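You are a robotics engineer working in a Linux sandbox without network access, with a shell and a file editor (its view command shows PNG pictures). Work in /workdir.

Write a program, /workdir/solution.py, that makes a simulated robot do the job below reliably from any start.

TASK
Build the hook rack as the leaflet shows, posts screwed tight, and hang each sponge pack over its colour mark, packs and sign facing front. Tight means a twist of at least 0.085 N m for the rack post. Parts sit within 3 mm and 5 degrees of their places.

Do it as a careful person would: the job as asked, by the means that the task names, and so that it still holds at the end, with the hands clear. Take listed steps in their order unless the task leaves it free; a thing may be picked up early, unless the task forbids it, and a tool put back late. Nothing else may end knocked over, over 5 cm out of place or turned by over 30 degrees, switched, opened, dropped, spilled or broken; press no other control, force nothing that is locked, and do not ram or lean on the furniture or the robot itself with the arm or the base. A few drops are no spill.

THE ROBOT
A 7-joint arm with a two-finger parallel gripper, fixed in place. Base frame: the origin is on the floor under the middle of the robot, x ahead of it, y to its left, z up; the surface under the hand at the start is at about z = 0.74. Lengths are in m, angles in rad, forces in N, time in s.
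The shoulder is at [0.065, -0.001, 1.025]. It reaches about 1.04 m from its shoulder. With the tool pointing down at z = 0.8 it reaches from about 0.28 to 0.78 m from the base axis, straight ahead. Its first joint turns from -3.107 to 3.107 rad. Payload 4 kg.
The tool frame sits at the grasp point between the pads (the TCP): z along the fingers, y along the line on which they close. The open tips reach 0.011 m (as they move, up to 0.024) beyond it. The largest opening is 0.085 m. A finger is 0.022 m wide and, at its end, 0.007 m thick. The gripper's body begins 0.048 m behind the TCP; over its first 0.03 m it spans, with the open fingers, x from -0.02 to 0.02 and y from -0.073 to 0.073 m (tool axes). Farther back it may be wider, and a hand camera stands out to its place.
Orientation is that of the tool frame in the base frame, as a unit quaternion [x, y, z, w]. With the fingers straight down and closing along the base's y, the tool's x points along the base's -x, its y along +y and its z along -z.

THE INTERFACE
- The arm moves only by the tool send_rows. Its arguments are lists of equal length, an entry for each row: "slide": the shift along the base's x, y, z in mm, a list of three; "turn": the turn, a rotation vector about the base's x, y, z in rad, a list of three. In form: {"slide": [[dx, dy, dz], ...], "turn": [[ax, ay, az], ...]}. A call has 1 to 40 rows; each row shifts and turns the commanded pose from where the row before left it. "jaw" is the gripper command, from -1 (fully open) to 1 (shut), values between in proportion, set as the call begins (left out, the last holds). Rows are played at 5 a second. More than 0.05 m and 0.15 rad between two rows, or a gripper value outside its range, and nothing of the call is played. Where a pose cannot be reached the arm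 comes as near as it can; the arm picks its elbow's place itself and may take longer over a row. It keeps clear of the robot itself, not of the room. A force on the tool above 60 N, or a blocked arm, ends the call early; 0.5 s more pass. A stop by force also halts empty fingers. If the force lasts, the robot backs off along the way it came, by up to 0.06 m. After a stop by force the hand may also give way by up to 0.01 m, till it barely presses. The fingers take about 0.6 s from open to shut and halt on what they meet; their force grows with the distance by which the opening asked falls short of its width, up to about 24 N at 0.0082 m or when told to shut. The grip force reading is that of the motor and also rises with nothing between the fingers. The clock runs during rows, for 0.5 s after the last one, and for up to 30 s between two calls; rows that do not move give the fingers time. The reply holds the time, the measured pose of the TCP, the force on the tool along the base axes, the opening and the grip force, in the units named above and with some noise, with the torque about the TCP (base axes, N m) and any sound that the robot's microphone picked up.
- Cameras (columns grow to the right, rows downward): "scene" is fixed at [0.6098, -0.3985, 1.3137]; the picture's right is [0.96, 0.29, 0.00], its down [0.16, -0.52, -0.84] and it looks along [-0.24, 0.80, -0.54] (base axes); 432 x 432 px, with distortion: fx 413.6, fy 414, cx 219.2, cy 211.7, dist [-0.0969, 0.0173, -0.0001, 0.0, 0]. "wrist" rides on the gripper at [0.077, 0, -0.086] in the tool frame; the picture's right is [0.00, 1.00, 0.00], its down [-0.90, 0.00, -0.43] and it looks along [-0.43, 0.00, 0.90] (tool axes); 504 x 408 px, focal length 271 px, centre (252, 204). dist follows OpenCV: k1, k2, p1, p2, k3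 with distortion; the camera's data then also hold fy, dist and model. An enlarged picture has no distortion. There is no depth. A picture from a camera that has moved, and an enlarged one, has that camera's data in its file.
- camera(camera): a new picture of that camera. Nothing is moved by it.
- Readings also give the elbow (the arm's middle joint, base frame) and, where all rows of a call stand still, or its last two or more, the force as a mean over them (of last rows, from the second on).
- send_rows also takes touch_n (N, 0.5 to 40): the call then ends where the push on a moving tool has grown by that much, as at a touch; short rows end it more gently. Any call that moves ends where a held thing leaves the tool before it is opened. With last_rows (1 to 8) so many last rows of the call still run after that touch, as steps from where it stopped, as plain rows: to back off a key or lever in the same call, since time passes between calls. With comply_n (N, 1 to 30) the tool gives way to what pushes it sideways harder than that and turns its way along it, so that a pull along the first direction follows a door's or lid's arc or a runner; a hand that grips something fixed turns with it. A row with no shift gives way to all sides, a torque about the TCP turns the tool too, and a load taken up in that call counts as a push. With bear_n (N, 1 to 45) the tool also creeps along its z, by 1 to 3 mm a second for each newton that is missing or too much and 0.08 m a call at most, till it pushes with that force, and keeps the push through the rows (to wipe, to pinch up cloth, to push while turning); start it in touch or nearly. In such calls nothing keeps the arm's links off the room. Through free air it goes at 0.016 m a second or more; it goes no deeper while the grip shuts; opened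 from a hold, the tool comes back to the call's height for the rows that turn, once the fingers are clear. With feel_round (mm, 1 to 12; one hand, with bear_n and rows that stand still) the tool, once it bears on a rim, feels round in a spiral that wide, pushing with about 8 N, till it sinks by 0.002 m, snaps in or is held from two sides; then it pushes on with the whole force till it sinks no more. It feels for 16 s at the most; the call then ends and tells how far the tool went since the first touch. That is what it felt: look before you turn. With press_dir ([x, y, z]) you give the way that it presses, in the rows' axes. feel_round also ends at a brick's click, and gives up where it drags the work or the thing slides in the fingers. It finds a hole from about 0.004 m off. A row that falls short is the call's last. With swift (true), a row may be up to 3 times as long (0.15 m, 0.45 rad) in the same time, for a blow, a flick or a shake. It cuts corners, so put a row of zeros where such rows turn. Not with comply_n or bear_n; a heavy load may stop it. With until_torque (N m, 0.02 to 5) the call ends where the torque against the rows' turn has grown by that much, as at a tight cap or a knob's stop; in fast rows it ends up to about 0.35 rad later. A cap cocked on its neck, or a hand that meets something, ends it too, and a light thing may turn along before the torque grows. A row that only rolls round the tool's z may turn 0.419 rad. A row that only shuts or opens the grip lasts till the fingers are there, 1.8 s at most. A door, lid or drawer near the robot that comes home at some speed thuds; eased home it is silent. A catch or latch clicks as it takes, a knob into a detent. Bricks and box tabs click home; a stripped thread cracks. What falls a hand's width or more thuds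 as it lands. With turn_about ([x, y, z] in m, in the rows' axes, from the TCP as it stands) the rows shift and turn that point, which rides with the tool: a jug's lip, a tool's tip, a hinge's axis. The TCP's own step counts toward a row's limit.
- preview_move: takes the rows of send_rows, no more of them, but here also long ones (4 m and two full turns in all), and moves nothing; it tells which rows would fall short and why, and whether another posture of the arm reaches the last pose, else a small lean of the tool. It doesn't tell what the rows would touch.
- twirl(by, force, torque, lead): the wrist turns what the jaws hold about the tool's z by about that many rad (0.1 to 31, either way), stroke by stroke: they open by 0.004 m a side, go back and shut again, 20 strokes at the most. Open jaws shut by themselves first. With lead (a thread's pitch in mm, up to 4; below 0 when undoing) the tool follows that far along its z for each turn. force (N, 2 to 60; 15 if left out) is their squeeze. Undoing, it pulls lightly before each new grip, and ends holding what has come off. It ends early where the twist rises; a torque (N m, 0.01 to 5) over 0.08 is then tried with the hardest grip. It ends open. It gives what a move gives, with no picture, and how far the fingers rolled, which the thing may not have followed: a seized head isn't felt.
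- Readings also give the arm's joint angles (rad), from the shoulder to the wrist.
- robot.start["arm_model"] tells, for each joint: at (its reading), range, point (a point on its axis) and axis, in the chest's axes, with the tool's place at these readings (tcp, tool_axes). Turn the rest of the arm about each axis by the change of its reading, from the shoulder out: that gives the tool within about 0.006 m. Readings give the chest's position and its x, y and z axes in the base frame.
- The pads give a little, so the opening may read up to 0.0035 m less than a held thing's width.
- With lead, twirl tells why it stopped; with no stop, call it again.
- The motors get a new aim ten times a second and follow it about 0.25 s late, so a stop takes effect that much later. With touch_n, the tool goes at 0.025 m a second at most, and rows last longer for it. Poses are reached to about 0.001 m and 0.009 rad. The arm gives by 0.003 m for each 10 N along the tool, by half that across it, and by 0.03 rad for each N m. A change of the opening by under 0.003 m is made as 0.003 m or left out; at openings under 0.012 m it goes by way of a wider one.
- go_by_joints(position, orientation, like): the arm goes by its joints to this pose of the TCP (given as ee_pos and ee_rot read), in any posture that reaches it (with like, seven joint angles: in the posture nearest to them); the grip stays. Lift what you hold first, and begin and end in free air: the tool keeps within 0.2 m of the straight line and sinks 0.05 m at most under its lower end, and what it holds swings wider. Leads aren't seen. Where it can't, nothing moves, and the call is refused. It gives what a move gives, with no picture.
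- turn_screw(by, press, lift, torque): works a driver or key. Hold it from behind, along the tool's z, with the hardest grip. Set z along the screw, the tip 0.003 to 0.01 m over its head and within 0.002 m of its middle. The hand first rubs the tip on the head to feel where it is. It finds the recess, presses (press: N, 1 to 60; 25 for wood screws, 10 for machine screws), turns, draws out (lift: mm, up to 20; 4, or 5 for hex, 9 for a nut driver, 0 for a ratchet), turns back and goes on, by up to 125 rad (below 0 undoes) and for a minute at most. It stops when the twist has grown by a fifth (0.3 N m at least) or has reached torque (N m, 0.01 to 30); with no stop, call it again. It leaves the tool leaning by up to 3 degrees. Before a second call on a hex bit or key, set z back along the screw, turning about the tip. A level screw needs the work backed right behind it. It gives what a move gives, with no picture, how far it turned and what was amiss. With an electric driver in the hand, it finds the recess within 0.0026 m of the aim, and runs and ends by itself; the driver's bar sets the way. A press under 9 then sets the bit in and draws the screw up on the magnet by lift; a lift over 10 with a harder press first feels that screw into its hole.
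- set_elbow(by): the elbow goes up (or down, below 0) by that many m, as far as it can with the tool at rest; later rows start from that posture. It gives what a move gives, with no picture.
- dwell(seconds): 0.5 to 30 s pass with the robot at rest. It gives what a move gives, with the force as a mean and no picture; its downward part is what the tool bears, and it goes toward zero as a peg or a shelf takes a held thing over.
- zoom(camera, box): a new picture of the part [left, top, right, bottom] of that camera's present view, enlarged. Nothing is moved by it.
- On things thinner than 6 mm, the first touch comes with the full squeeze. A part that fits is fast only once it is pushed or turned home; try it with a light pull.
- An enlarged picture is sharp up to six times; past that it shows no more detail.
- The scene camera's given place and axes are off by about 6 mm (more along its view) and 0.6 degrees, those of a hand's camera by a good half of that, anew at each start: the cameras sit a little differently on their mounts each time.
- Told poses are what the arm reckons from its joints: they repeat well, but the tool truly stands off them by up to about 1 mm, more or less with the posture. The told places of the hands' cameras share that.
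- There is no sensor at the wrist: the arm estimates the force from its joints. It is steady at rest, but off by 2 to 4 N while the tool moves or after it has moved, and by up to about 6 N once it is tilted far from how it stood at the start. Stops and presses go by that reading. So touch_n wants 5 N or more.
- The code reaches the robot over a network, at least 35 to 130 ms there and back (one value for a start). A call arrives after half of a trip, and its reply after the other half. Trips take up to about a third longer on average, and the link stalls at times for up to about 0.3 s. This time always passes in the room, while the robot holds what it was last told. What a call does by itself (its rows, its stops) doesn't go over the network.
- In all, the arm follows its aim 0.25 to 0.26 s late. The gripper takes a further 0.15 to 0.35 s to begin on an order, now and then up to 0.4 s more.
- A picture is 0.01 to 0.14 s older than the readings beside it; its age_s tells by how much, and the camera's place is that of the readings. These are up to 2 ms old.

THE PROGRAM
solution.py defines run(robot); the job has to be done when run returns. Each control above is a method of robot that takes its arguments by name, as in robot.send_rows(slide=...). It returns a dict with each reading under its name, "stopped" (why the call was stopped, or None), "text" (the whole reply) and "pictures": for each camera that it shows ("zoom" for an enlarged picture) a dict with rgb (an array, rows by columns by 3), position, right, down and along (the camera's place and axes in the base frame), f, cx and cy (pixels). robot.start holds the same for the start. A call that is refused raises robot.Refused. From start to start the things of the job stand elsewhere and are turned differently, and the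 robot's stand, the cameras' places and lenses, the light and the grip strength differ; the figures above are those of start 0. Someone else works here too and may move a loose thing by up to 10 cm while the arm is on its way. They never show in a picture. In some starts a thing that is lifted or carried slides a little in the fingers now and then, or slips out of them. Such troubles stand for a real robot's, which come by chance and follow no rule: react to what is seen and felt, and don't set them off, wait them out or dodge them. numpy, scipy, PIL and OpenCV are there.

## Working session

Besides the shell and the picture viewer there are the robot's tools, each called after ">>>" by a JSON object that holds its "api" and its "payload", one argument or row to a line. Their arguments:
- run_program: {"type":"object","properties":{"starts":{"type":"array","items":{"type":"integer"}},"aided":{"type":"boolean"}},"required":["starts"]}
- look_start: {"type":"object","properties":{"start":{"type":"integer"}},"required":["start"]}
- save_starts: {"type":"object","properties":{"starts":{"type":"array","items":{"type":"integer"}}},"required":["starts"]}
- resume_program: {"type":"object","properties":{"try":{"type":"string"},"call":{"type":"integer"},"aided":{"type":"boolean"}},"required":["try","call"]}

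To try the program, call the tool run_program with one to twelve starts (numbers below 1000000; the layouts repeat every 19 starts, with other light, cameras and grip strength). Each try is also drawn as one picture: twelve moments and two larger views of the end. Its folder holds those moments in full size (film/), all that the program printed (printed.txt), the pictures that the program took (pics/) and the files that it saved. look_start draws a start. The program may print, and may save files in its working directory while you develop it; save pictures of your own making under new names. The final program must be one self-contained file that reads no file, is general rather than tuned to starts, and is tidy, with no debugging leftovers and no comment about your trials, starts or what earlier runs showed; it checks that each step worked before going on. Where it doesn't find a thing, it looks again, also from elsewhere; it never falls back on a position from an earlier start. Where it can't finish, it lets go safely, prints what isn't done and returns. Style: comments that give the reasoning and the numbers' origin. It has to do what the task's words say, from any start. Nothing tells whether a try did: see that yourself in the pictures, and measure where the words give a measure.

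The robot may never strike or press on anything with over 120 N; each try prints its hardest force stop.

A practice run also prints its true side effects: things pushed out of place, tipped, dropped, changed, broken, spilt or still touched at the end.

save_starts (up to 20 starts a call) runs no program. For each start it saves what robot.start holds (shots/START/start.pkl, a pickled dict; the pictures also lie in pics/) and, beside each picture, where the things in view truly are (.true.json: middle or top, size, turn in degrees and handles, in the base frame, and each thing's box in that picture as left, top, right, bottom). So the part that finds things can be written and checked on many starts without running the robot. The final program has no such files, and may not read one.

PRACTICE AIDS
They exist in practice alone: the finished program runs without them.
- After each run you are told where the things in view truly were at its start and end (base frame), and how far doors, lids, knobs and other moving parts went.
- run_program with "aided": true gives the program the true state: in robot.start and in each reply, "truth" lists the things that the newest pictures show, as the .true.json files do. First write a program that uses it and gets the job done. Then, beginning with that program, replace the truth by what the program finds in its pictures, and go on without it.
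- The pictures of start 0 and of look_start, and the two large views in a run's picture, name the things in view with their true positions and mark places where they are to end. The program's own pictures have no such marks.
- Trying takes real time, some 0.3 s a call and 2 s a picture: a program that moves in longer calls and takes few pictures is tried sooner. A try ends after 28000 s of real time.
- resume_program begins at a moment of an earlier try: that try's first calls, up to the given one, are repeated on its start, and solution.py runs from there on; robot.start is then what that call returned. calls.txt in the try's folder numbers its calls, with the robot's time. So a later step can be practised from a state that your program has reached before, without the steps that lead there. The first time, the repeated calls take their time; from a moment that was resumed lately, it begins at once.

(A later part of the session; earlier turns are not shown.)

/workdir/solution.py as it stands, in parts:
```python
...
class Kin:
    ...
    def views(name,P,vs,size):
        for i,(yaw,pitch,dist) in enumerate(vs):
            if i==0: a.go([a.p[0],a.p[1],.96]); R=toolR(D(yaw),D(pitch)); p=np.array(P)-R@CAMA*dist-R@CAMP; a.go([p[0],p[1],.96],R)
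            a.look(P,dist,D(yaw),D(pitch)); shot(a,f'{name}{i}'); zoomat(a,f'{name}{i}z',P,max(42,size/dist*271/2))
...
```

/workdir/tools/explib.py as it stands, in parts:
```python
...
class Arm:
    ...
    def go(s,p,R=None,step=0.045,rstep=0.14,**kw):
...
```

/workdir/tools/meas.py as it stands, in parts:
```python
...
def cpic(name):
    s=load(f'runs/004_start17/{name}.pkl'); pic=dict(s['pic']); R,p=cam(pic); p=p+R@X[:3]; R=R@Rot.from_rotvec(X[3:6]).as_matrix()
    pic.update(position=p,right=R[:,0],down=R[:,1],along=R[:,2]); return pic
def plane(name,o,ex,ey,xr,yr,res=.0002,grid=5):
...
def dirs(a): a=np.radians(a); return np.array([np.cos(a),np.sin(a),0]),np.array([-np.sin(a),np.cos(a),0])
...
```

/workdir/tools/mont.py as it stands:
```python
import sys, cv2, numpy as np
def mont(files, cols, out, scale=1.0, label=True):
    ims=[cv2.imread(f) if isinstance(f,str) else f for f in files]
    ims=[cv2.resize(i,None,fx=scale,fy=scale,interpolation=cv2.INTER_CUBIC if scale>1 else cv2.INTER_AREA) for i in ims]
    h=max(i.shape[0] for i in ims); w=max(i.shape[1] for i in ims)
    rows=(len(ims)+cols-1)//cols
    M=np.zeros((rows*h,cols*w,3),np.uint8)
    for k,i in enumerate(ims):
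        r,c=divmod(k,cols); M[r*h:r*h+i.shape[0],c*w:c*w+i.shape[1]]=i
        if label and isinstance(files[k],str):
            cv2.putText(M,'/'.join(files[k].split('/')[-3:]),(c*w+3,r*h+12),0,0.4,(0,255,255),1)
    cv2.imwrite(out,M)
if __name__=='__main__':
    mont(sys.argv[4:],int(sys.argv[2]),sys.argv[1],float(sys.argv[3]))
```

View /workdir/view/a.png

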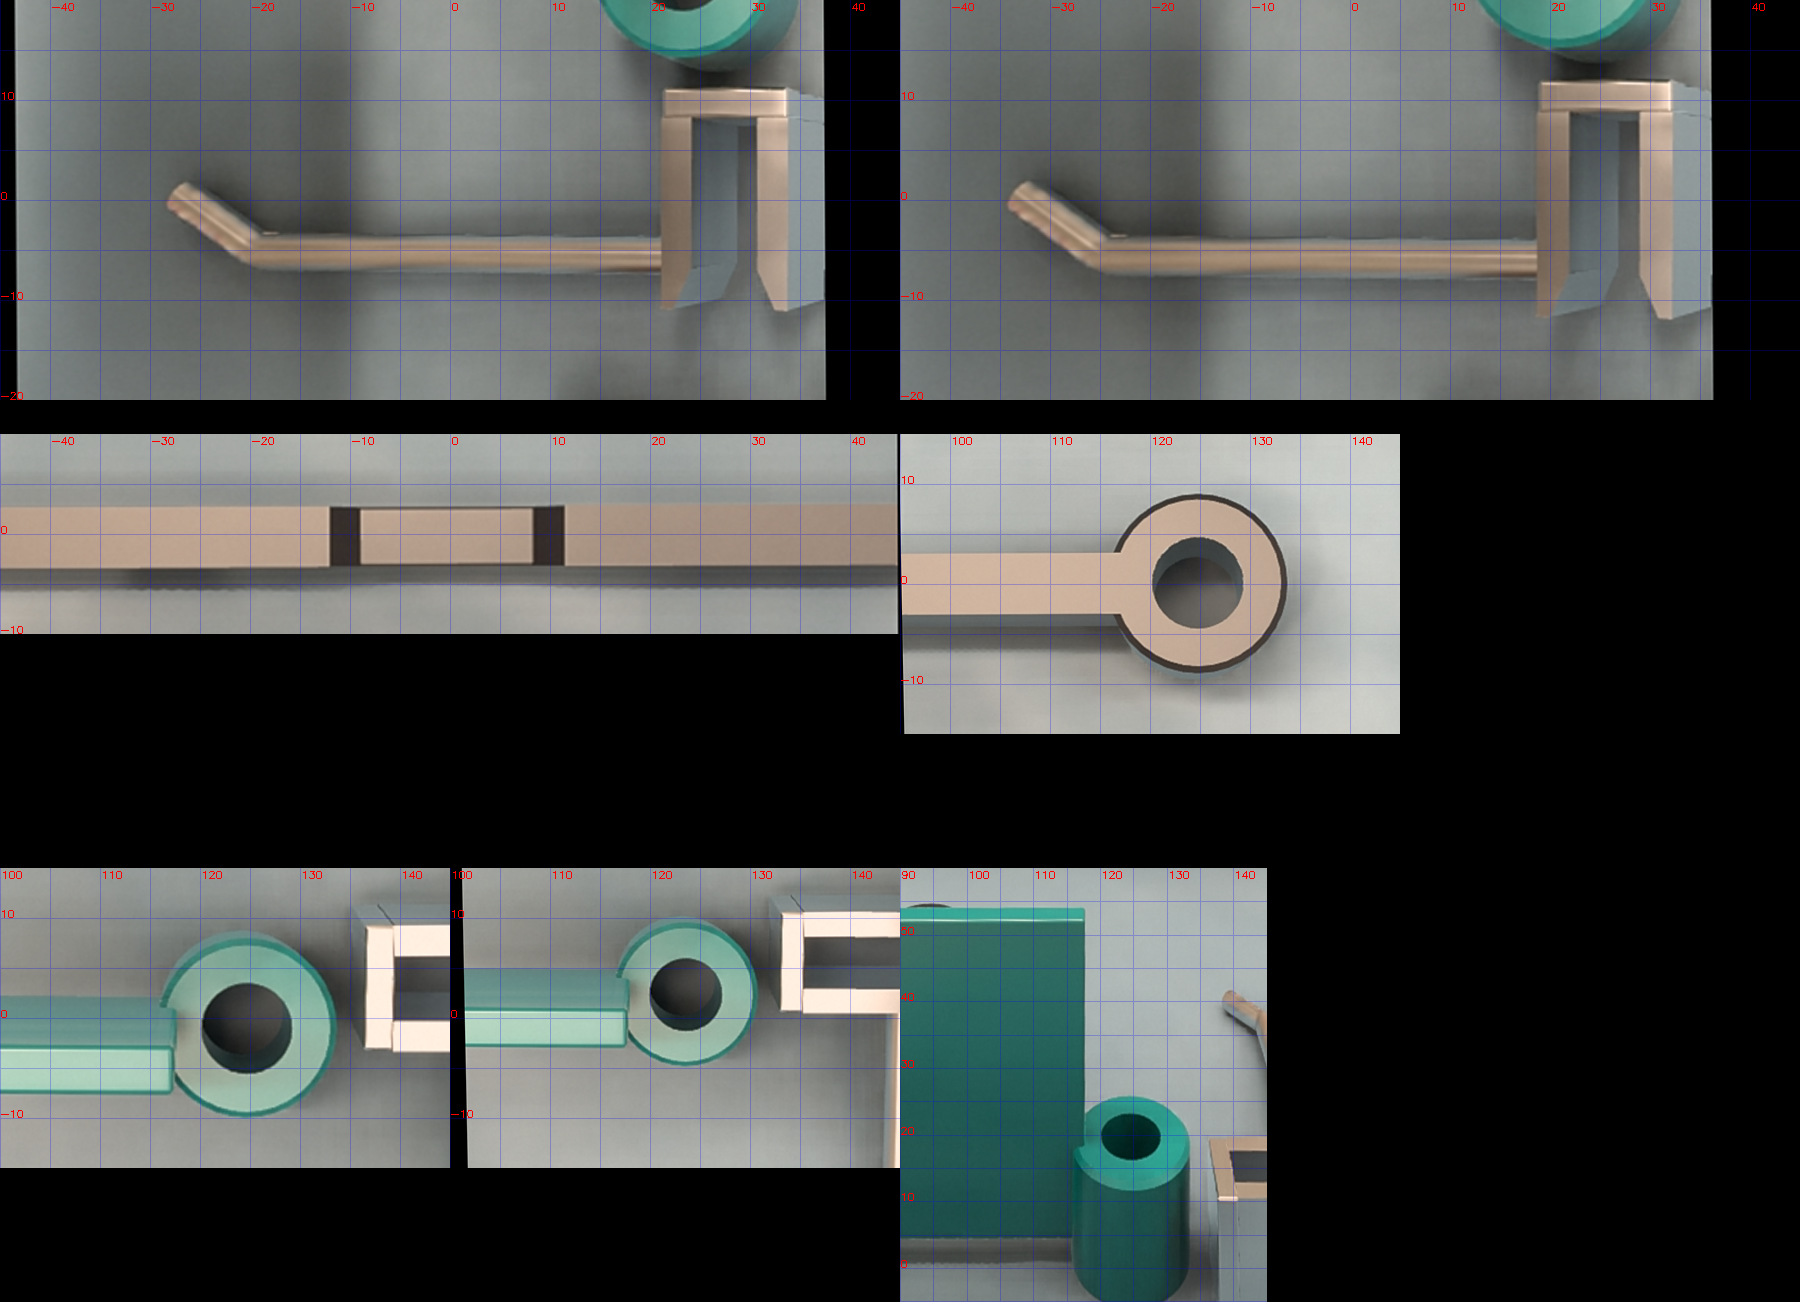

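```bash
cd /workdir; cat > tools/meas2.py <<'E'
import sys; sys.path.insert(0,'tools')
from meas import *
ims=[]
# post, standing: plane through axis facing camera
pic=cpic('posts0z'); c=np.array([.699,.293,.74]); d=c-pic['position']; d[2]=0; d/=np.linalg.norm(d); s=np.cross(d,Z)
ims.append(plane('posts0z',c,Z,s,(-10,170),(-20,20),.0002))
a=np.array([.71,.68,0]);
for nm in ['postl1z']:
    pic=cpic(nm)
    ax=np.array([np.cos(np.radians(81)),np.sin(np.radians(81)),np.tan(np.radians(4.5))]);ax/=np.linalg.norm(ax)
    ims.append(plane(nm,[.677,.225,.749],-ax,np.cross(Z,-ax),(-90,90),(-20,20),.0002))
ex,ey=dirs(-48)
ims.append(np.hstack([plane('pack1z',[.184,.398,.74]+ey*y,ex,Z,(-30,30),(-5,100),.0002) for y in (.015,.001)]+[plane('pack0z',[.184,.398,.80],ex,ey,(-30,30),(-50,55),.0002)]))
ex,ey=dirs(-54)
ims.append(np.hstack([plane('hook0',[.558,.117,z],ex,ey,(-85,85),(-50,70),.0004,10) for z in (.748,.779)]))
ex,ey=dirs(-35); ims.append(np.hstack([plane('stud0z',[.4937,.3953,.762],ex,ey,(110,150),(20,65),.00012), plane('stud1z',np.array([.4937,.3953,.752])+.125*ex+.035*ey,dirs(45)[0],Z,(-15,15),(-10,20),.0001)]))
ex,ey=dirs(-54)
ims.append(plane('hook2z',[.558,.117,.74],ey,Z,(-45,50),(-5,50),.00015))
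mont(ims,2,'view/a.png')
E
python3 tools/meas2.py
```

```text
Traceback (most recent call last):
  File "/workdir/tools/meas2.py", line 16, in <module>
    ex,ey=dirs(-35); ims.append(np.hstack([plane('stud0z',[.4937,.3953,.762],ex,ey,(110,150),(20,65),.00012), plane('stud1z',np.array([.4937,.3953,.752])+.125*ex+.035*ey,dirs(45)[0],Z,(-15,15),(-10,20),.0001)]))
                                ~~~~~~~~~^^^^^^^^^^^^^^^^^^^^^^^^^^^^^^^^^^^^^^^^^^^^^^^^^^^^^^^^^^^^^^^^^^^^^^^^^^^^^^^^^^^^^^^^^^^^^^^^^^^^^^^^^^^^^^^^^^^^^^^^^^^^^^^^^^^^^^^^^^^^^^^^^^^^^^^^^^^^^^^^^^^^^^^^^
ValueError: all the input array dimensions except for the concatenation axis must match exactly, but along dimension 0, the array at index 0 has size 375 and the array at index 1 has size 300
```

View /workdir/view/a.png

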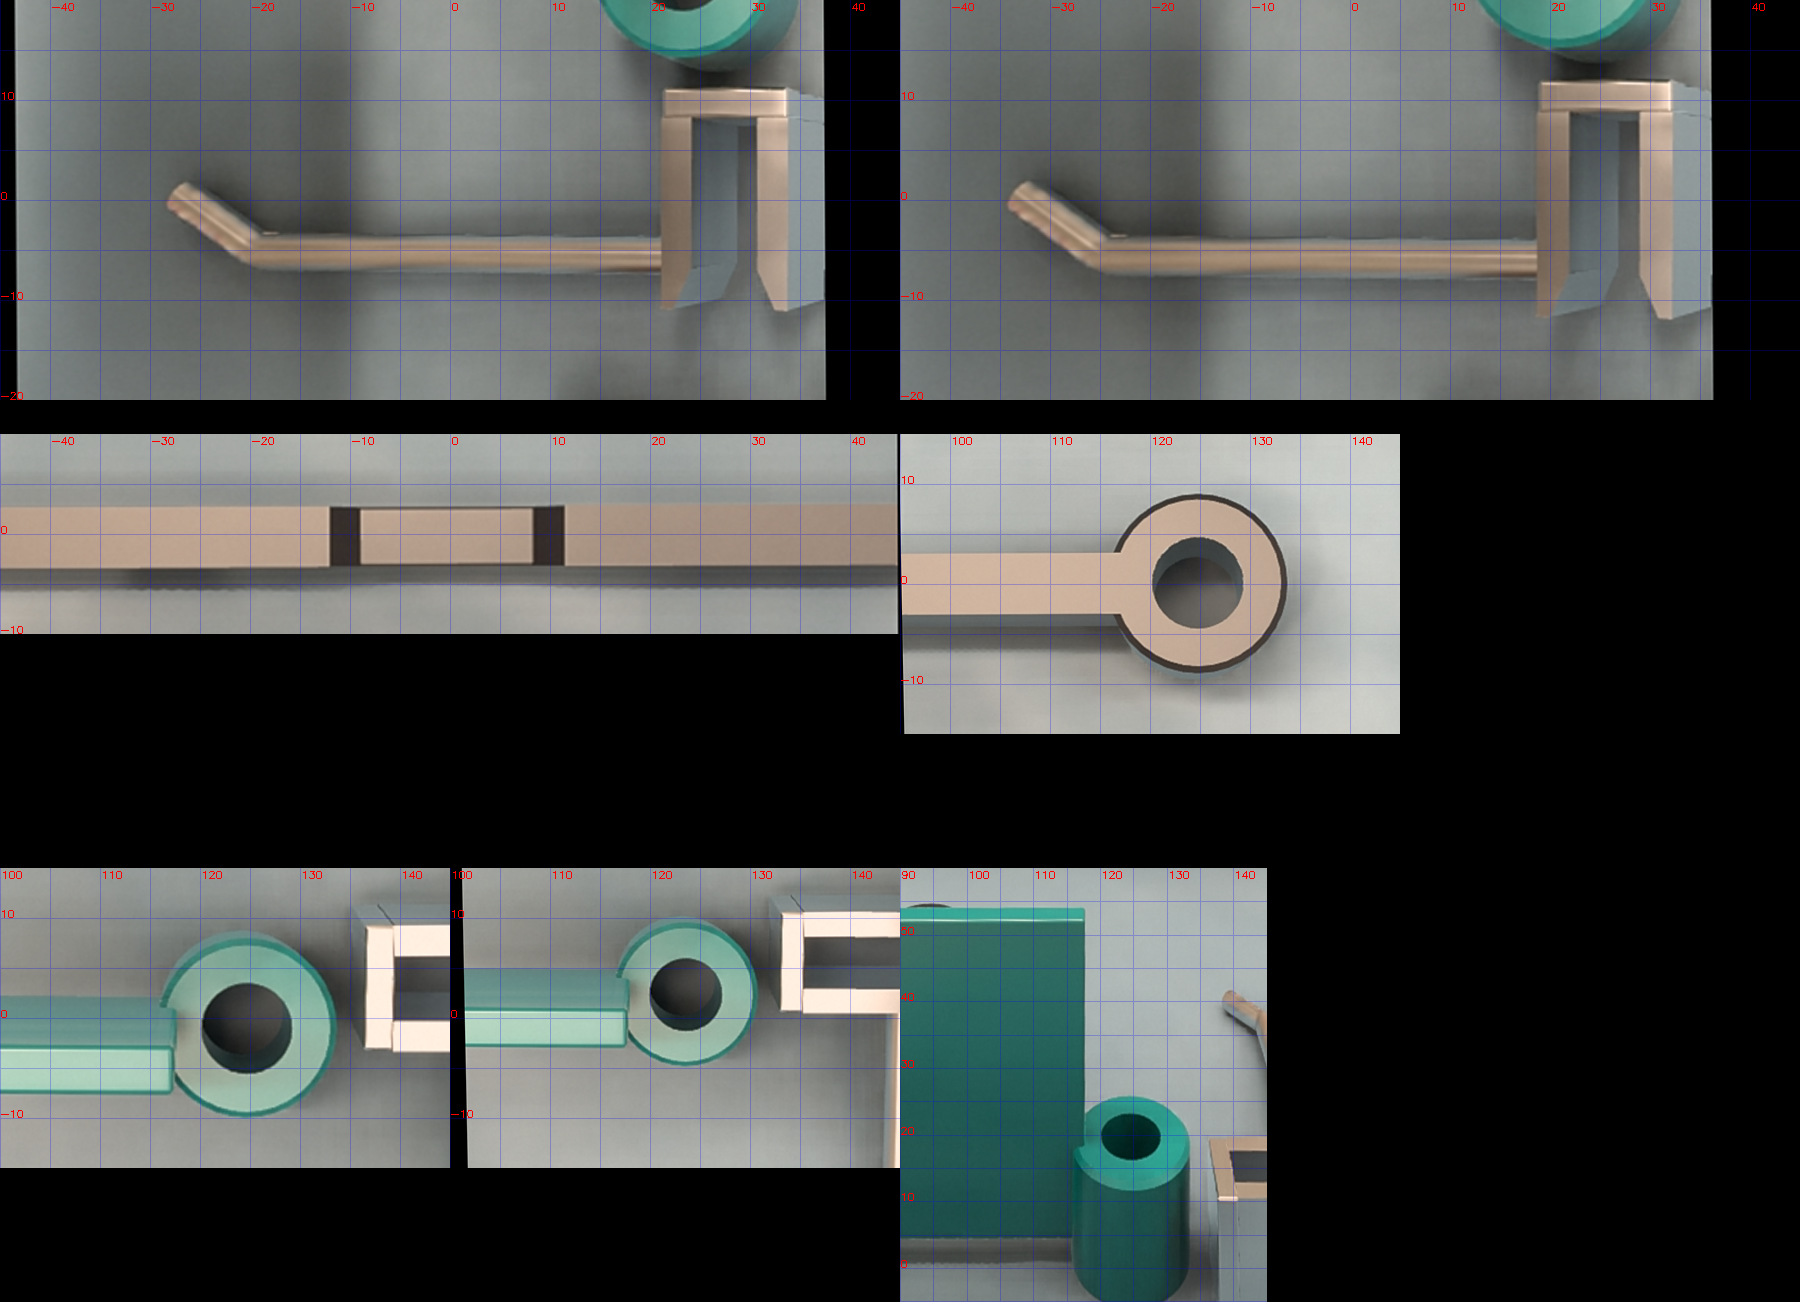

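```bash
cd /workdir; sed -i 's/(110,150),(20,65),.00012/(110,150),(20,50),.0001/' tools/meas2.py; python3 tools/meas2.py
```

```text
(no output)
```

View /workdir/view/a.png

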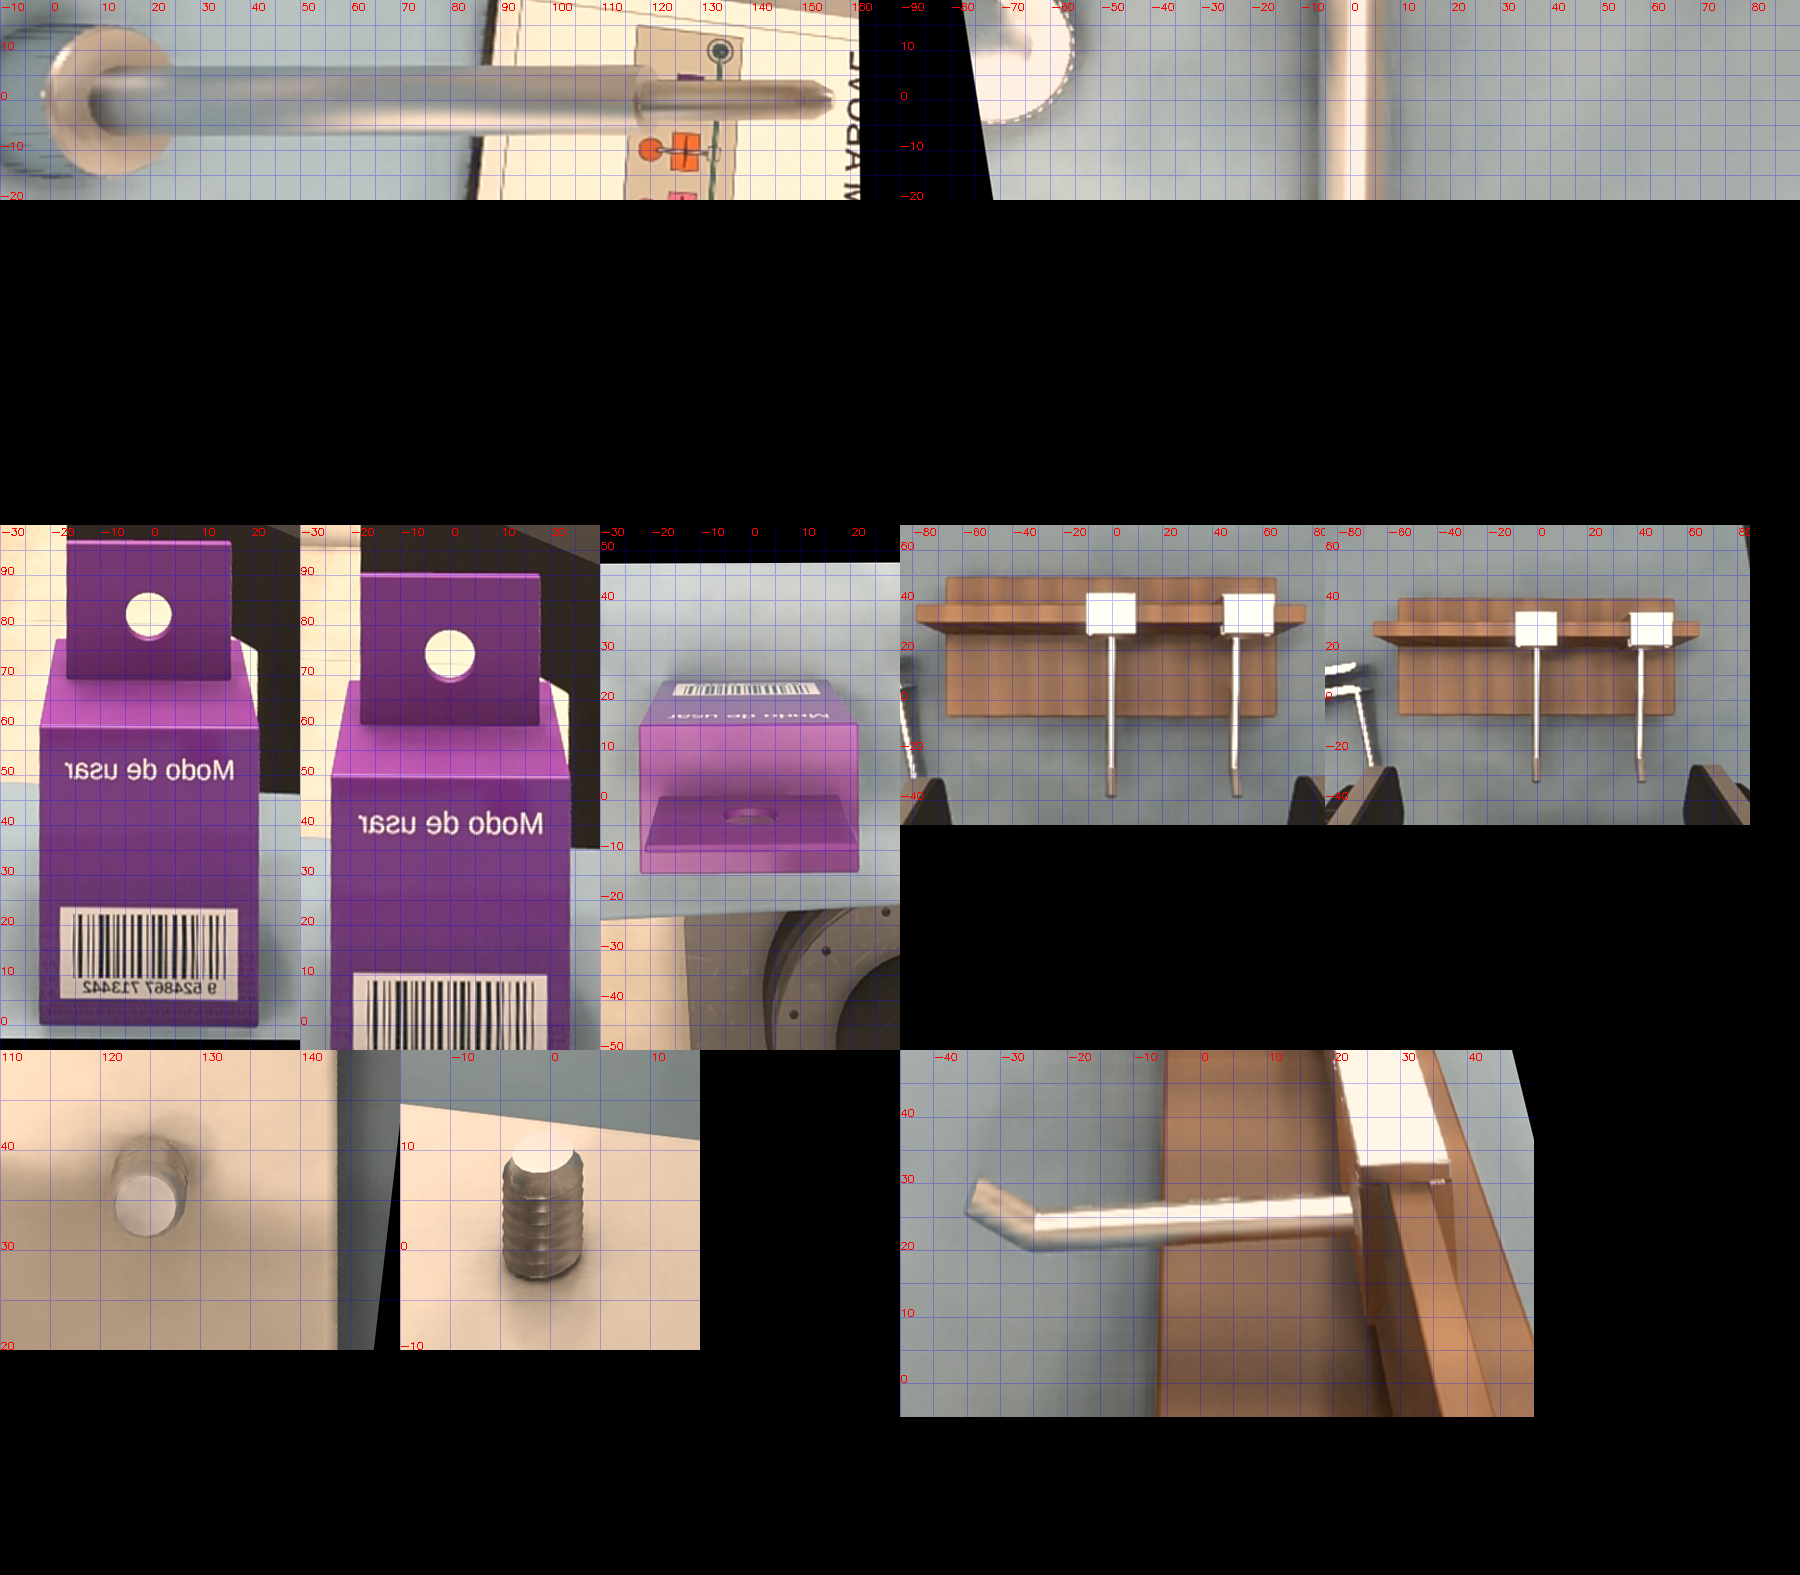

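```bash
mkdir -p /workdir/src; cd /workdir; grep -h -o '"name": "hook rack leaflet[^}]*}' shots/6/pics/000_scene.true.json; grep -h -o '"name": "hook holder[^}]*}' shots/6/pics/000_scene.true.json
cat > src/a_head.py <<'E'
"""Build the hook rack: posts, notched bar, hooks, sponge packs, sign.

The wrist camera is first calibrated on the rack's base. The parts are then found by matching
models of their edges to its pictures. Each part is measured closely before it is gripped, once
more in the fingers before it is fitted, and again after it has been let go.

Lengths are in mm and angles in rad unless a name or a comment says otherwise. A pose is a
4 x 4 matrix in the robot's base frame.
"""
import itertools

import cv2
import numpy as np
from scipy.spatial.transform import Rotation

X, Y, Z = np.eye(3)
DEG = np.pi / 180
TABLE = 740.0  # height of the work surface, as given with the robot


class Trouble(Exception):
    """A step didn't work out. The caller looks afresh and tries again."""


# ---------------------------------------------------------------- poses

def unit(v):
    return v / np.maximum(np.linalg.norm(v, axis=-1, keepdims=True), 1e-9)


def pose(place=(0, 0, 0), axes=np.eye(3)):
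    T = np.eye(4)
    T[:3, :3], T[:3, 3] = axes, place
    return T


def shift(x=0.0, y=0.0, z=0.0):
    return pose((x, y, z))


def turn(vector, about=(0, 0, 0)):
    """The rotation by a rotation vector about a point."""
    R = cv2.Rodrigues(np.asarray(vector, float))[0]
    return pose(about - R @ about, R)


def rotvec(T):
    return Rotation.from_matrix(T[:3, :3]).as_rotvec()


def inv(T):
    return pose(-T[:3, :3].T @ T[:3, 3], T[:3, :3].T)


def apply(T, points):
    return np.asarray(points, float) @ T[:3, :3].T + T[:3, 3]


def frame(z, y):
    """Axes (as columns) with the given z, and with y as near to the given one as can be."""
    x = unit(np.cross(y, z))
    return np.column_stack([x, np.cross(unit(z), x), unit(z)])


def heading(angle):
    return np.array([np.cos(angle), np.sin(angle), 0.0])


def bearing(v):
    return np.arctan2(v[1], v[0])


def wrap(angle):
    return (angle + np.pi) % (2 * np.pi) - np.pi


def angle_between(a, b):
    return np.arccos(np.clip(unit(a) @ unit(b), -1, 1))

E
cat > src/b_shape.py <<'E'

# ---------------------------------------------------------------- shapes

def box(xs, ys, zs):
    """A solid between the given limits: its pose, its half sizes, and whether it is round."""
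    limits = np.sort(np.array([xs, ys, zs], float))
    return pose(limits.mean(1)), np.diff(limits)[:, 0] / 2, False


def rod(a, b, radius):
    """A cylinder from a to b. With a pair for the radius it is a beam of those half sizes."""
    a, b = np.array(a, float), np.array(b, float)
    along = unit(b - a)
    axes = frame(along, np.cross(along, X) if abs(along[0]) < 0.9 else Y)
    half = [*np.broadcast_to(radius, 2), np.linalg.norm(b - a) / 2]
    return pose((a + b) / 2, axes), np.array(half), np.isscalar(radius)


def line(*corners, step=2.5):
    """Samples of a chain of straight edges, as rows of place and direction."""
    rows = []
    for a, b in zip(np.array(corners, float), np.array(corners[1:], float)):
        n = max(1, round(np.linalg.norm(b - a) / step))
        rows += [[*(a + (b - a) * (i + 0.5) / n), *unit(b - a)] for i in range(n)]
    return np.array(rows)


def circle(middle, radius, axis=Z, step=1.5):
    u, v, _ = frame(axis, Y if abs(axis[1]) < 0.9 else X).T
    a = np.linspace(0, 2 * np.pi, max(8, round(2 * np.pi * radius / step)), endpoint=False)[:, None]
    return np.hstack([middle + radius * (np.cos(a) * u + np.sin(a) * v),
                      np.cos(a) * v - np.sin(a) * u])


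class Shape:
    """A union of boxes and cylinders, with further edges (holes, print) drawn on it."""

    def __init__(self, solids, drawn=(), step=2.5):
        self.solids, self.drawn, self.step = list(solids), list(drawn), step
        self.axes = np.array([s[0][:3, :3] for s in solids])
        self.middle = np.array([s[0][:3, 3] for s in solids])
        self.half = np.array([s[1] for s in solids])[:, None]
        self.round = np.array([s[2] for s in solids])[:, None]

    def moved(self, T):
        return Shape([(T @ P, half, is_round) for P, half, is_round in self.solids])

    def __add__(self, other):
        return Shape(self.solids + other.solids)

    def local(self, points):
        return (points - self.middle[:, None]) @ self.axes

    def distance(self, points):
        """How far each point lies outside the shape (below 0: inside)."""
        p = np.abs(self.local(points))
        radial = np.hypot(p[..., 0], p[..., 1])
        p[..., 0] = np.where(self.round, radial, p[..., 0])
        p[..., 1] *= ~self.round
        p -= self.half
        outside = np.maximum(p, 0)
        deepest = np.maximum(np.maximum(p[..., 0], p[..., 1]), p[..., 2])
        return (np.sqrt(np.einsum("...i,...i", outside, outside)) + np.minimum(deepest, 0)).min(0)

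    def hides(self, points, eye, grow):
        """Which points the shape, grown by that much, hides from the eye."""
        p = self.local(points)
        d = self.local(eye[None]) - p + 1e-9
        half = np.maximum(self.half + grow, 0.05)
        a, b = (-half - p) / d, (half - p) / d
        enter, leave = np.minimum(a, b).max(-1), np.maximum(a, b).min(-1)
        dd, pd = (d[..., :2] ** 2).sum(-1), (p[..., :2] * d[..., :2]).sum(-1)
        root = pd ** 2 - dd * ((p[..., :2] ** 2).sum(-1) - half[..., 0] ** 2)
        width = np.sqrt(np.maximum(root, 0))
        enter = np.where(self.round, np.maximum(enter, (-pd - width) / dd), enter)
        leave = np.where(self.round, np.minimum(leave, (-pd + width) / dd), leave)
        return (np.maximum(enter, 0) < np.minimum(leave, 1)).any(0)

    @cached_property
    def corners(self):
        signs = np.array(list(itertools.product((-1, 1), repeat=3)))
        ring = np.array([[*heading(a)[:2], z] for a in np.arange(12) * np.pi / 6 for z in (-1, 1)])
        return np.vstack([apply(P, half * (ring if is_round else signs))
                          for P, half, is_round in self.solids])

    @cached_property
    def cloud(self):
        """Points over the surface, close enough that no finger fits between them."""
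        clouds = []
        for P, half, is_round in self.solids:
            ticks = [np.linspace(-h, h, 2 + int(h / max(self.step, 2))) for h in half]
            p = np.stack(np.meshgrid(*ticks), -1).reshape(-1, 3)
            p = p[(np.abs(p) >= half - 1e-6).any(1)]
            if is_round:
                p[:, :2] *= half[0] / np.maximum(np.hypot(p[:, :1], p[:, 1:2]), half[0])
            clouds.append(apply(P, p))
        return np.vstack(clouds)

    @cached_property
    def creases(self):
        """The edges that don't depend on the viewpoint."""
        rows = []
        for P, half, is_round in self.solids:
            if is_round:
                rows += [circle(apply(P, side * half * Z), half[0], P[:3, 2]) for side in (-1, 1)]
                continue
            for k, a, b in itertools.product(range(3), (-1, 1), (-1, 1)):
                ends = np.roll([[-1, a, b], [1, a, b]], k, axis=1) * half
                rows.append(line(*apply(P, ends), step=self.step))
        edges = np.vstack(rows)
        # Of eight points round a true edge two or six are inside; round a flat seam four are.
        u = unit(np.cross(edges[:, 3:], [0.31, 0.57, 0.76]))
        v = np.cross(edges[:, 3:], u)
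        inside = sum(self.distance(edges[:, :3] + 0.2 * (np.cos(a) * u + np.sin(a) * v)) < 0
                     for a in np.arange(8) * np.pi / 4)
        return np.vstack([edges[(inside != 4) & (inside != 8)], *self.drawn])

    @cached_property
    def spines(self):
        """Samples along the cylinders' axes, as rows of place, direction and radius."""
        rows = [np.zeros((0, 7))]
        for P, half, is_round in self.solids:
            if is_round:
                axis = line(*apply(P, [-half * Z, half * Z]), step=min(self.step, 2.5))
                rows.append(np.column_stack([axis, np.full(len(axis), half[0])]))
        return np.vstack(rows)

    def edges(self, eye):
        """The edges that show from a point, with the cylinders' outlines."""
        place, along, radius = self.spines[:, :3], self.spines[:, 3:6], self.spines[:, 6:]
        aside = unit(np.cross(along, place - eye)) * radius
        edges = np.vstack([self.creases, np.hstack([place + aside, along]),
                           np.hstack([place - aside, along])])
        return edges[~self.hides(edges[:, :3], eye, -0.2)]

E
sed -i 's/^import itertools$/import itertools\nfrom functools import cached_property, lru_cache/' src/a_head.py
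cat > src/c_models.py <<'E'

# ---------------------------------------------------------------- the parts and the hand
# Sizes were measured in rectified close-ups. Each part's frame has z up and y to the back, as
# the part sits in the finished rack, and its origin in the middle of the face that it rests on.

PLATE = 12.0                        # thickness of the base
STUDS = ((-125, 35), (125, 35))     # M8, 10 mm high
MARKS = (-70, 0, 70)                # x of the colour marks, and of the notches above them
MARK_Y, MARK_RADIUS = -35, 12.9
SHOULDER, POST_HEIGHT = 120.0, 157.0
BAR_HEIGHT, NOTCH_FLOOR = 18.0, 15.0
ROD_Z, BEND_Y, HOOK_TIP = -14.0, -55.5, (0, -63.7, -8.3)
HOLE_Z = 74.0                       # the 10 mm hole in a pack's tab


def rings(height):
    solids = [rod((x, 0, 0), (x, 0, height), 8.7) for x, _ in STUDS]
    return solids, [circle((x, 0, z), 4.5, step=1) for x, _ in STUDS for z in (0, height)]


def bar_shape():
    solids, drawn = rings(BAR_HEIGHT)
    solids.append(box((-117, 117), (-3, 3), (0, NOTCH_FLOOR)))
    limits = [-117, *[x + side * 11.7 for x in MARKS for side in (-1, 1)], 117]
    solids += [box(xs, (-3, 3), (NOTCH_FLOOR, BAR_HEIGHT)) for xs in zip(limits[::2], limits[1::2])]
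    drawn += [line((x + side * 8.6, -3, NOTCH_FLOOR), (x + side * 8.6, 3, NOTCH_FLOOR), step=1)
              for x in MARKS for side in (-1, 1)]
    return Shape(solids, drawn, step=3)


BASE = Shape([box((-145, 145), (-60, 60), (0, PLATE))]
             + [rod((x, y, PLATE), (x, y, PLATE + 9), 3.9) for x, y in STUDS],
             [circle((x, MARK_Y, PLATE + 0.2), MARK_RADIUS, step=2) for x in MARKS], step=6)
POST = Shape([rod((0, 0, 0), (0, 0, 14), 15), rod((0, 0, 14), (0, 0, SHOULDER), 7),
              rod((0, 0, SHOULDER), (0, 0, 153), 4), rod((0, 0, 153), (0, 0, POST_HEIGHT), 2.5)])
BAR = bar_shape()
SIGN = Shape(rings(18)[0] + [box((-117.3, 117.3), (-2, 2), (4, 52))], rings(18)[1], step=4)
HOOK = Shape([box((-8, 8), (-6.3, 6.3), (0, 3)), box((-8, 8), (-6.3, -3.3), (-19, 0)),
              box((-8, 8), (3.3, 6.3), (-19, 0)), rod((0, -6.3, ROD_Z), (0, BEND_Y, ROD_Z), 1.8),
              rod((0, BEND_Y, ROD_Z), HOOK_TIP, 1.8)], step=1.5)
PACK = Shape([box((-22, 22), (-15, 15), (0, 60)), box((-18, 18), (-0.75, 0.75), (60, 90))],
             [circle((0, y, HOLE_Z), 5, Y, step=1.2) for y in (-0.75, 0.75)])
HOLDER = Shape([box((-66, 66), (-35, 20), (0, 8)), box((-66, 66), (-3, 3), (8, 40))], step=4)


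def fingertip(opening):
    """How far the tips reach beyond the TCP: 11 mm when open, more as the 57.5 mm links swing in."""
    return np.sqrt(57.5 ** 2 - (opening / 2 - 5.7) ** 2) - 33.0


def pads(opening):
    tip = fingertip(opening)
    return [box((-11, 11), (side * opening / 2, side * (opening / 2 + 7)), (tip - 37.5, tip))
            for side in (-1, 1)]


@lru_cache(None)
def hand(opening):
    """The gripper, its cameras and the wrist in the tool frame, sized from scene pictures."""
    tip, y = fingertip(opening), opening / 2
    solids = pads(opening)
    for s in (-1, 1):
        solids += [box((-7, 7), (s * y, s * (y + 13)), (tip - 37.5, tip - 8)),
                   rod((0, s * (y + 8), tip - 40), (0, s * (y + 25), tip - 52), (14, 7)),
                   rod((0, s * (y + 7.5), tip - 45), (0, s * 13, -77), (20, 6.5)),
                   rod((0, s * (y + 25), tip - 52), (0, s * (54 + y / 4), -68 - y / 2), (14, 8))]
    return Shape(solids + [box((-20, 20), (-38, 38), (-80, -48)),
                           box((-20, 20), (-60, 60), (-98, -70)),
                           rod((0, 0, -78), (0, 0, -135), 39),
                           rod((0, 0, -135), (0, 0, -360), 46),
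                           box((-60, -30), (-16, 16), (-118, -74)),
                           box((35, 102), (-22, 22), (-122, -80)),
                           box((35, 85), (-46, 46), (-175, -140))])

E
cat > src/d_vision.py <<'E'

# ---------------------------------------------------------------- measuring in pictures

class View:
    """A picture with its camera's pose, and the hand that stood in its way."""

    def __init__(self, picture, mount=np.eye(4), tool=None, opening=85):
        self.rgb = np.asarray(picture["rgb"], np.float32)
        self.told = pose(1000 * np.array(picture["position"]),
                         frame(np.array(picture["along"]), np.array(picture["down"])))
        self.focal = picture["f"]
        self.centre = np.array([picture["cx"], picture["cy"]]) - 0.5
        self.tool, self.opening, self.blurs = tool, opening, {}
        self.remount(mount)

    def remount(self, mount):
        self.camera = self.told @ mount
        self.eye = self.camera[:3, 3]

    def project(self, points):
        """Pixels, and depths along the view."""
        p = (points - self.eye) @ self.camera[:3, :3]
        depth = np.maximum(p[..., 2], 1.0)
        return self.centre + self.focal * p[..., :2] / depth[..., None], depth

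    def contains(self, points, border=3):
        pixels, _ = self.project(points)
        return ((pixels > border) & (pixels < np.array(self.rgb.shape[1::-1]) - 1 - border)).all(-1)

    def on_plane(self, pixels, height):
        rays = np.concatenate([(pixels - self.centre) / self.focal, np.ones_like(pixels[..., :1])], -1)
        rays = rays @ self.camera[:3, :3].T
        return self.eye + rays * (height - self.eye[2]) / np.minimum(rays[..., 2:], -1e-3)

    def colours(self, points, blur=0.0):
        """The colours at a two-dimensional array of points; blur is in pixels."""
        level = int(np.clip(np.round(np.log2(max(blur, 0.1) / 0.7)), -1, 3))
        if level not in self.blurs:
            self.blurs[level] = cv2.GaussianBlur(self.rgb, (0, 0), 0.7 * 2.0 ** level)
        pixels = self.project(points)[0].astype(np.float32)
        return cv2.remap(self.blurs[level], pixels, None, cv2.INTER_LINEAR,
                         borderMode=cv2.BORDER_REPLICATE)

    def shows(self, points, others=None):
        """Which points lie in the picture with neither the hand nor the other things before them."""
        seen = self.contains(points)
        if self.tool is not None and seen.any():
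            back = inv(self.tool)
            fingers = Shape(hand(round(self.opening)).solids[:12])
            seen[seen] = ~fingers.hides(apply(back, points[seen]), apply(back, self.eye), 1.0)
        if others is not None and seen.any():
            seen[seen] = ~others.hides(points[seen], self.eye, -0.3)
        return seen

    def edges(self, shape, T, others=None):
        """A shape's edges that show here, in the shape's own frame."""
        edges = shape.edges(apply(inv(T), self.eye))
        points = apply(T, edges[:, :3])
        side_on = np.linalg.norm(np.cross(edges[:, 3:] @ T[:3, :3].T, unit(points - self.eye)), axis=1)
        return edges[self.shows(points, others) & (side_on > 0.2)]

    def seek(self, edges, T, reach):
        """Look across each edge, within reach, for the picture's own edge.

        Gives the points, the directions searched, the offsets found, and their weights (0 to 1).
        """
        points, along = apply(T, edges[:, :3]), edges[:, 3:] @ T[:3, :3].T
        across = unit(np.cross(along, points - self.eye))
        pixel = np.median(self.project(points)[1]) / self.focal
        reach = max(reach, 1.5 * pixel)
        offsets = np.linspace(-1.4, 1.4, 15) * reach
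        step = offsets[1] - offsets[0]
        grid = points[:, None] + offsets[:, None] * across[:, None]
        # Three lines side by side average the grain away.
        profile = sum(self.colours(grid + side * max(step, pixel) * along[:, None], 0.6 * step / pixel)
                      for side in (-1.5, 0, 1.5)) / 3
        slope = np.linalg.norm(profile[:, 2:] - profile[:, :-2], axis=2) * max(1, 0.7 * pixel / step)
        left, mid, right = slope[:, :-2], slope[:, 1:-1], slope[:, 2:]
        peak = (mid >= left) & (mid > right)
        where = offsets[2:-2] + step * (right - left) / np.maximum(4 * mid - 2 * left - 2 * right, 1e-6) * peak
        # Faint edges of shiny parts must count nearly as much as their glaring highlights.
        merit = peak * mid ** 2 / (mid ** 2 + EDGE_CONTRAST ** 2) * np.exp(-(where / reach) ** 2)
        best = np.arange(len(points)), merit.argmax(1)
        return points, across, where[best], merit[best]


EDGE_CONTRAST = 10.0  # grey levels; grain stays under about a third of it


def twist_rows(points, across, about):
    """How offsets across edges change with a small shift and a small turn about a point."""
    return np.hstack([across, np.cross(points - about, across)])


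def nudge(twist, about):
    return pose(twist[:3]) @ turn(twist[3:], about)


def fit(shape, T, views, slack, reaches=(4, 2, 1, 0.5), others=None, axes=np.eye(3), about=None):
    """Refine a pose on the edges in the views.

    slack tells how far the pose may be off: three shifts in mm and three turns in degrees, along
    the given axes, about the given point. Gives the pose and the share of edges that matched.
    """
    about = apply(T, shape.corners.mean(0)) if about is None else about
    scale = np.kron(np.eye(2), axes) * np.array(slack) * [1, 1, 1, DEG, DEG, DEG]
    start, state = T, np.zeros(6)
    for reach in reaches:
        seen = [(view, view.edges(shape, T, others)) for view in views]
        seen = [(view, edges) for view, edges in seen if len(edges) > 5]
        if not seen:
            return T, 0.0
        for _ in range(3):
            points, across, offset, weight = map(np.concatenate, zip(*[v.seek(e, T, reach) for v, e in seen]))
            rows = twist_rows(points, across, about + (scale @ state)[:3]) @ scale
            # Neighbouring samples err alike, so each counts as if it were off by the whole reach.
            weighted = rows.T * weight / max(reach, 0.7) ** 2
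            state += np.linalg.solve(weighted @ rows + np.eye(6), weighted @ offset - state)
            T = nudge(scale @ state, about) @ start
    return T, match(shape, T, views, others)


def match(shape, T, views, others=None, reach=0.7):
    """The share of a shape's edges that the views confirm."""
    seen = [(view, view.edges(shape, T, others)) for view in views]
    weights = [view.seek(edges, T, reach)[3] for view, edges in seen if len(edges) > 5]
    return np.concatenate(weights).sum() / (sum(map(len, weights)) + 10) if weights else 0.0

E
cat > tools/dev.py <<'E'
import sys,os,glob,pickle,json,time
sys.path.insert(0,'/workdir/tools')
_src=''.join(open(f).read() for f in sorted(glob.glob('/workdir/src/[a-y]_*.py')))
open('/tmp/_lib.py','w').write(_src)
exec(compile(_src,'/tmp/_lib.py','exec'))
from mont import mont
np.set_printoptions(precision=2,suppress=True,linewidth=170)
def load(f): return pickle.load(open(f,'rb'))
def draw(view,items,scale=1,others=None,im=None):
    im=np.ascontiguousarray(view.rgb[:,:,::-1].astype(np.uint8)) if im is None else im
    im=cv2.resize(im,None,fx=scale,fy=scale,interpolation=cv2.INTER_CUBIC)
    for it in items:
        e=view.edges(it[0],it[1],others)
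        for q in view.project(apply(it[1],e[:,:3]))[0]:
            cv2.circle(im,tuple(int(round(((c+.5)*scale-.5)*16)) for c in q),12,it[2] if len(it)>2 else (0,0,255),-1,cv2.LINE_AA,4)
    return im
def desc(T):
    return f"{T[:3,3]} yaw {bearing(T[:3,0])/DEG:.2f} z{T[:3,2].round(3)}"
E
cat > tools/dims.py <<'E'
exec(open('/workdir/tools/dev.py').read())
x=np.load('cal17.npy'); MOUNT=pose(x[:3]*1000)@turn(x[3:6])
def V(n,run='runs/004_start17'):
    s=load(f'{run}/{n}.pkl'); return View(s['pic'],MOUNT,pose(s['mp']*1000,s['mR']),s['o']['grip_width']*1000)
def P(x,y,z,yaw): return shift(x,y,z)@turn(Z*yaw*DEG)
if __name__=='__main__':
    ims=[]
    def do(shape,T,names,show,slack=(5,5,3,3,3,5)):
        vs=[V(n) for n in names]; t=time.time(); T,s=fit(shape,T,vs,slack); print(names[0],desc(T),round(s,2),round(time.time()-t,2))
        for n in show: ims.append(draw(V(n),[(shape,T)]))
        return T
    do(BASE,P(494,395,740,-35),[f'cal{i:02d}' for i in range(11)],['cal01'])
    do(POST,P(699,293,740,0),['posts0z','posts0t','posts0f','postl0z','postl1z'],['posts0f','posts0t'])
    do(HOOK,P(558,117,780,-54)@shift(0,29,0),[f'hook{i}z' for i in range(5)],['hook2z','hook4z'])
    do(HOLDER,P(558,117,740,-54)@shift(0,29,0),[f'hook{i}' for i in range(5)],['hook3'])
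    do(BAR,P(331,287,740,-44),['bar0','bar0z','barend0z','barend1z','barend2z','pack1z','pack2z'],['barend0z'])
    do(SIGN,P(405,300,740,-45),[f'signend{i}z' for i in range(5)]+['cal00','cal03'],['signend1z'])
    do(PACK,P(184,398,740,-48),[f'pack{i}z' for i in range(5)],['pack1z'])
    for n in ('fing-1','fing0','fing0.75'):
        v=V(n); ims.append(draw(View(load(f'runs/004_start17/{n}.pkl')['pic'],MOUNT),[(hand(round(v.opening,1)),v.tool)]))
    mont(ims,4,'view/a.png')
E
python3 tools/dims.py
```

```text
"name": "hook rack leaflet", "centre": [0.717, 0.454, 0.873], "size": [0.42, 0.193, 0.265], "yaw": -40.0, "tilt": 0, "foot_top_z": [0.74, 1.005], "box": [163, 0, 364, 155]}
"name": "hook holder", "centre": [0.657, 0.044, 0.76], "size": [0.13, 0.055, 0.04], "yaw": -41.0, "tilt": 0, "foot_top_z": [0.74, 0.78], "box": [272, 233, 331, 270]}
cal00 [493.13 395.29 739.34] yaw -34.94 z[0. 0. 1.] 0.92 0.34
posts0z [698.75 292.96 739.73] yaw 7.64 z[-0. -0.  1.] 0.77 0.14
hook0z [580.5  133.73 779.83] yaw -54.07 z[-0.04 -0.03  1.  ] 0.76 0.11
hook0 [581.71 133.85 741.32] yaw -53.70 z[-0.   -0.04  1.  ] 0.63 0.09
bar0 [330.67 286.96 739.91] yaw -43.82 z[0.   0.01 1.  ] 0.82 0.21
signend0z [404.6  299.83 739.82] yaw -45.39 z[0.01 0.   1.  ] 0.85 0.15
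pack0z [184.21 398.51 739.96] yaw -47.42 z[ 0. -0.  1.] 0.87 0.12
```

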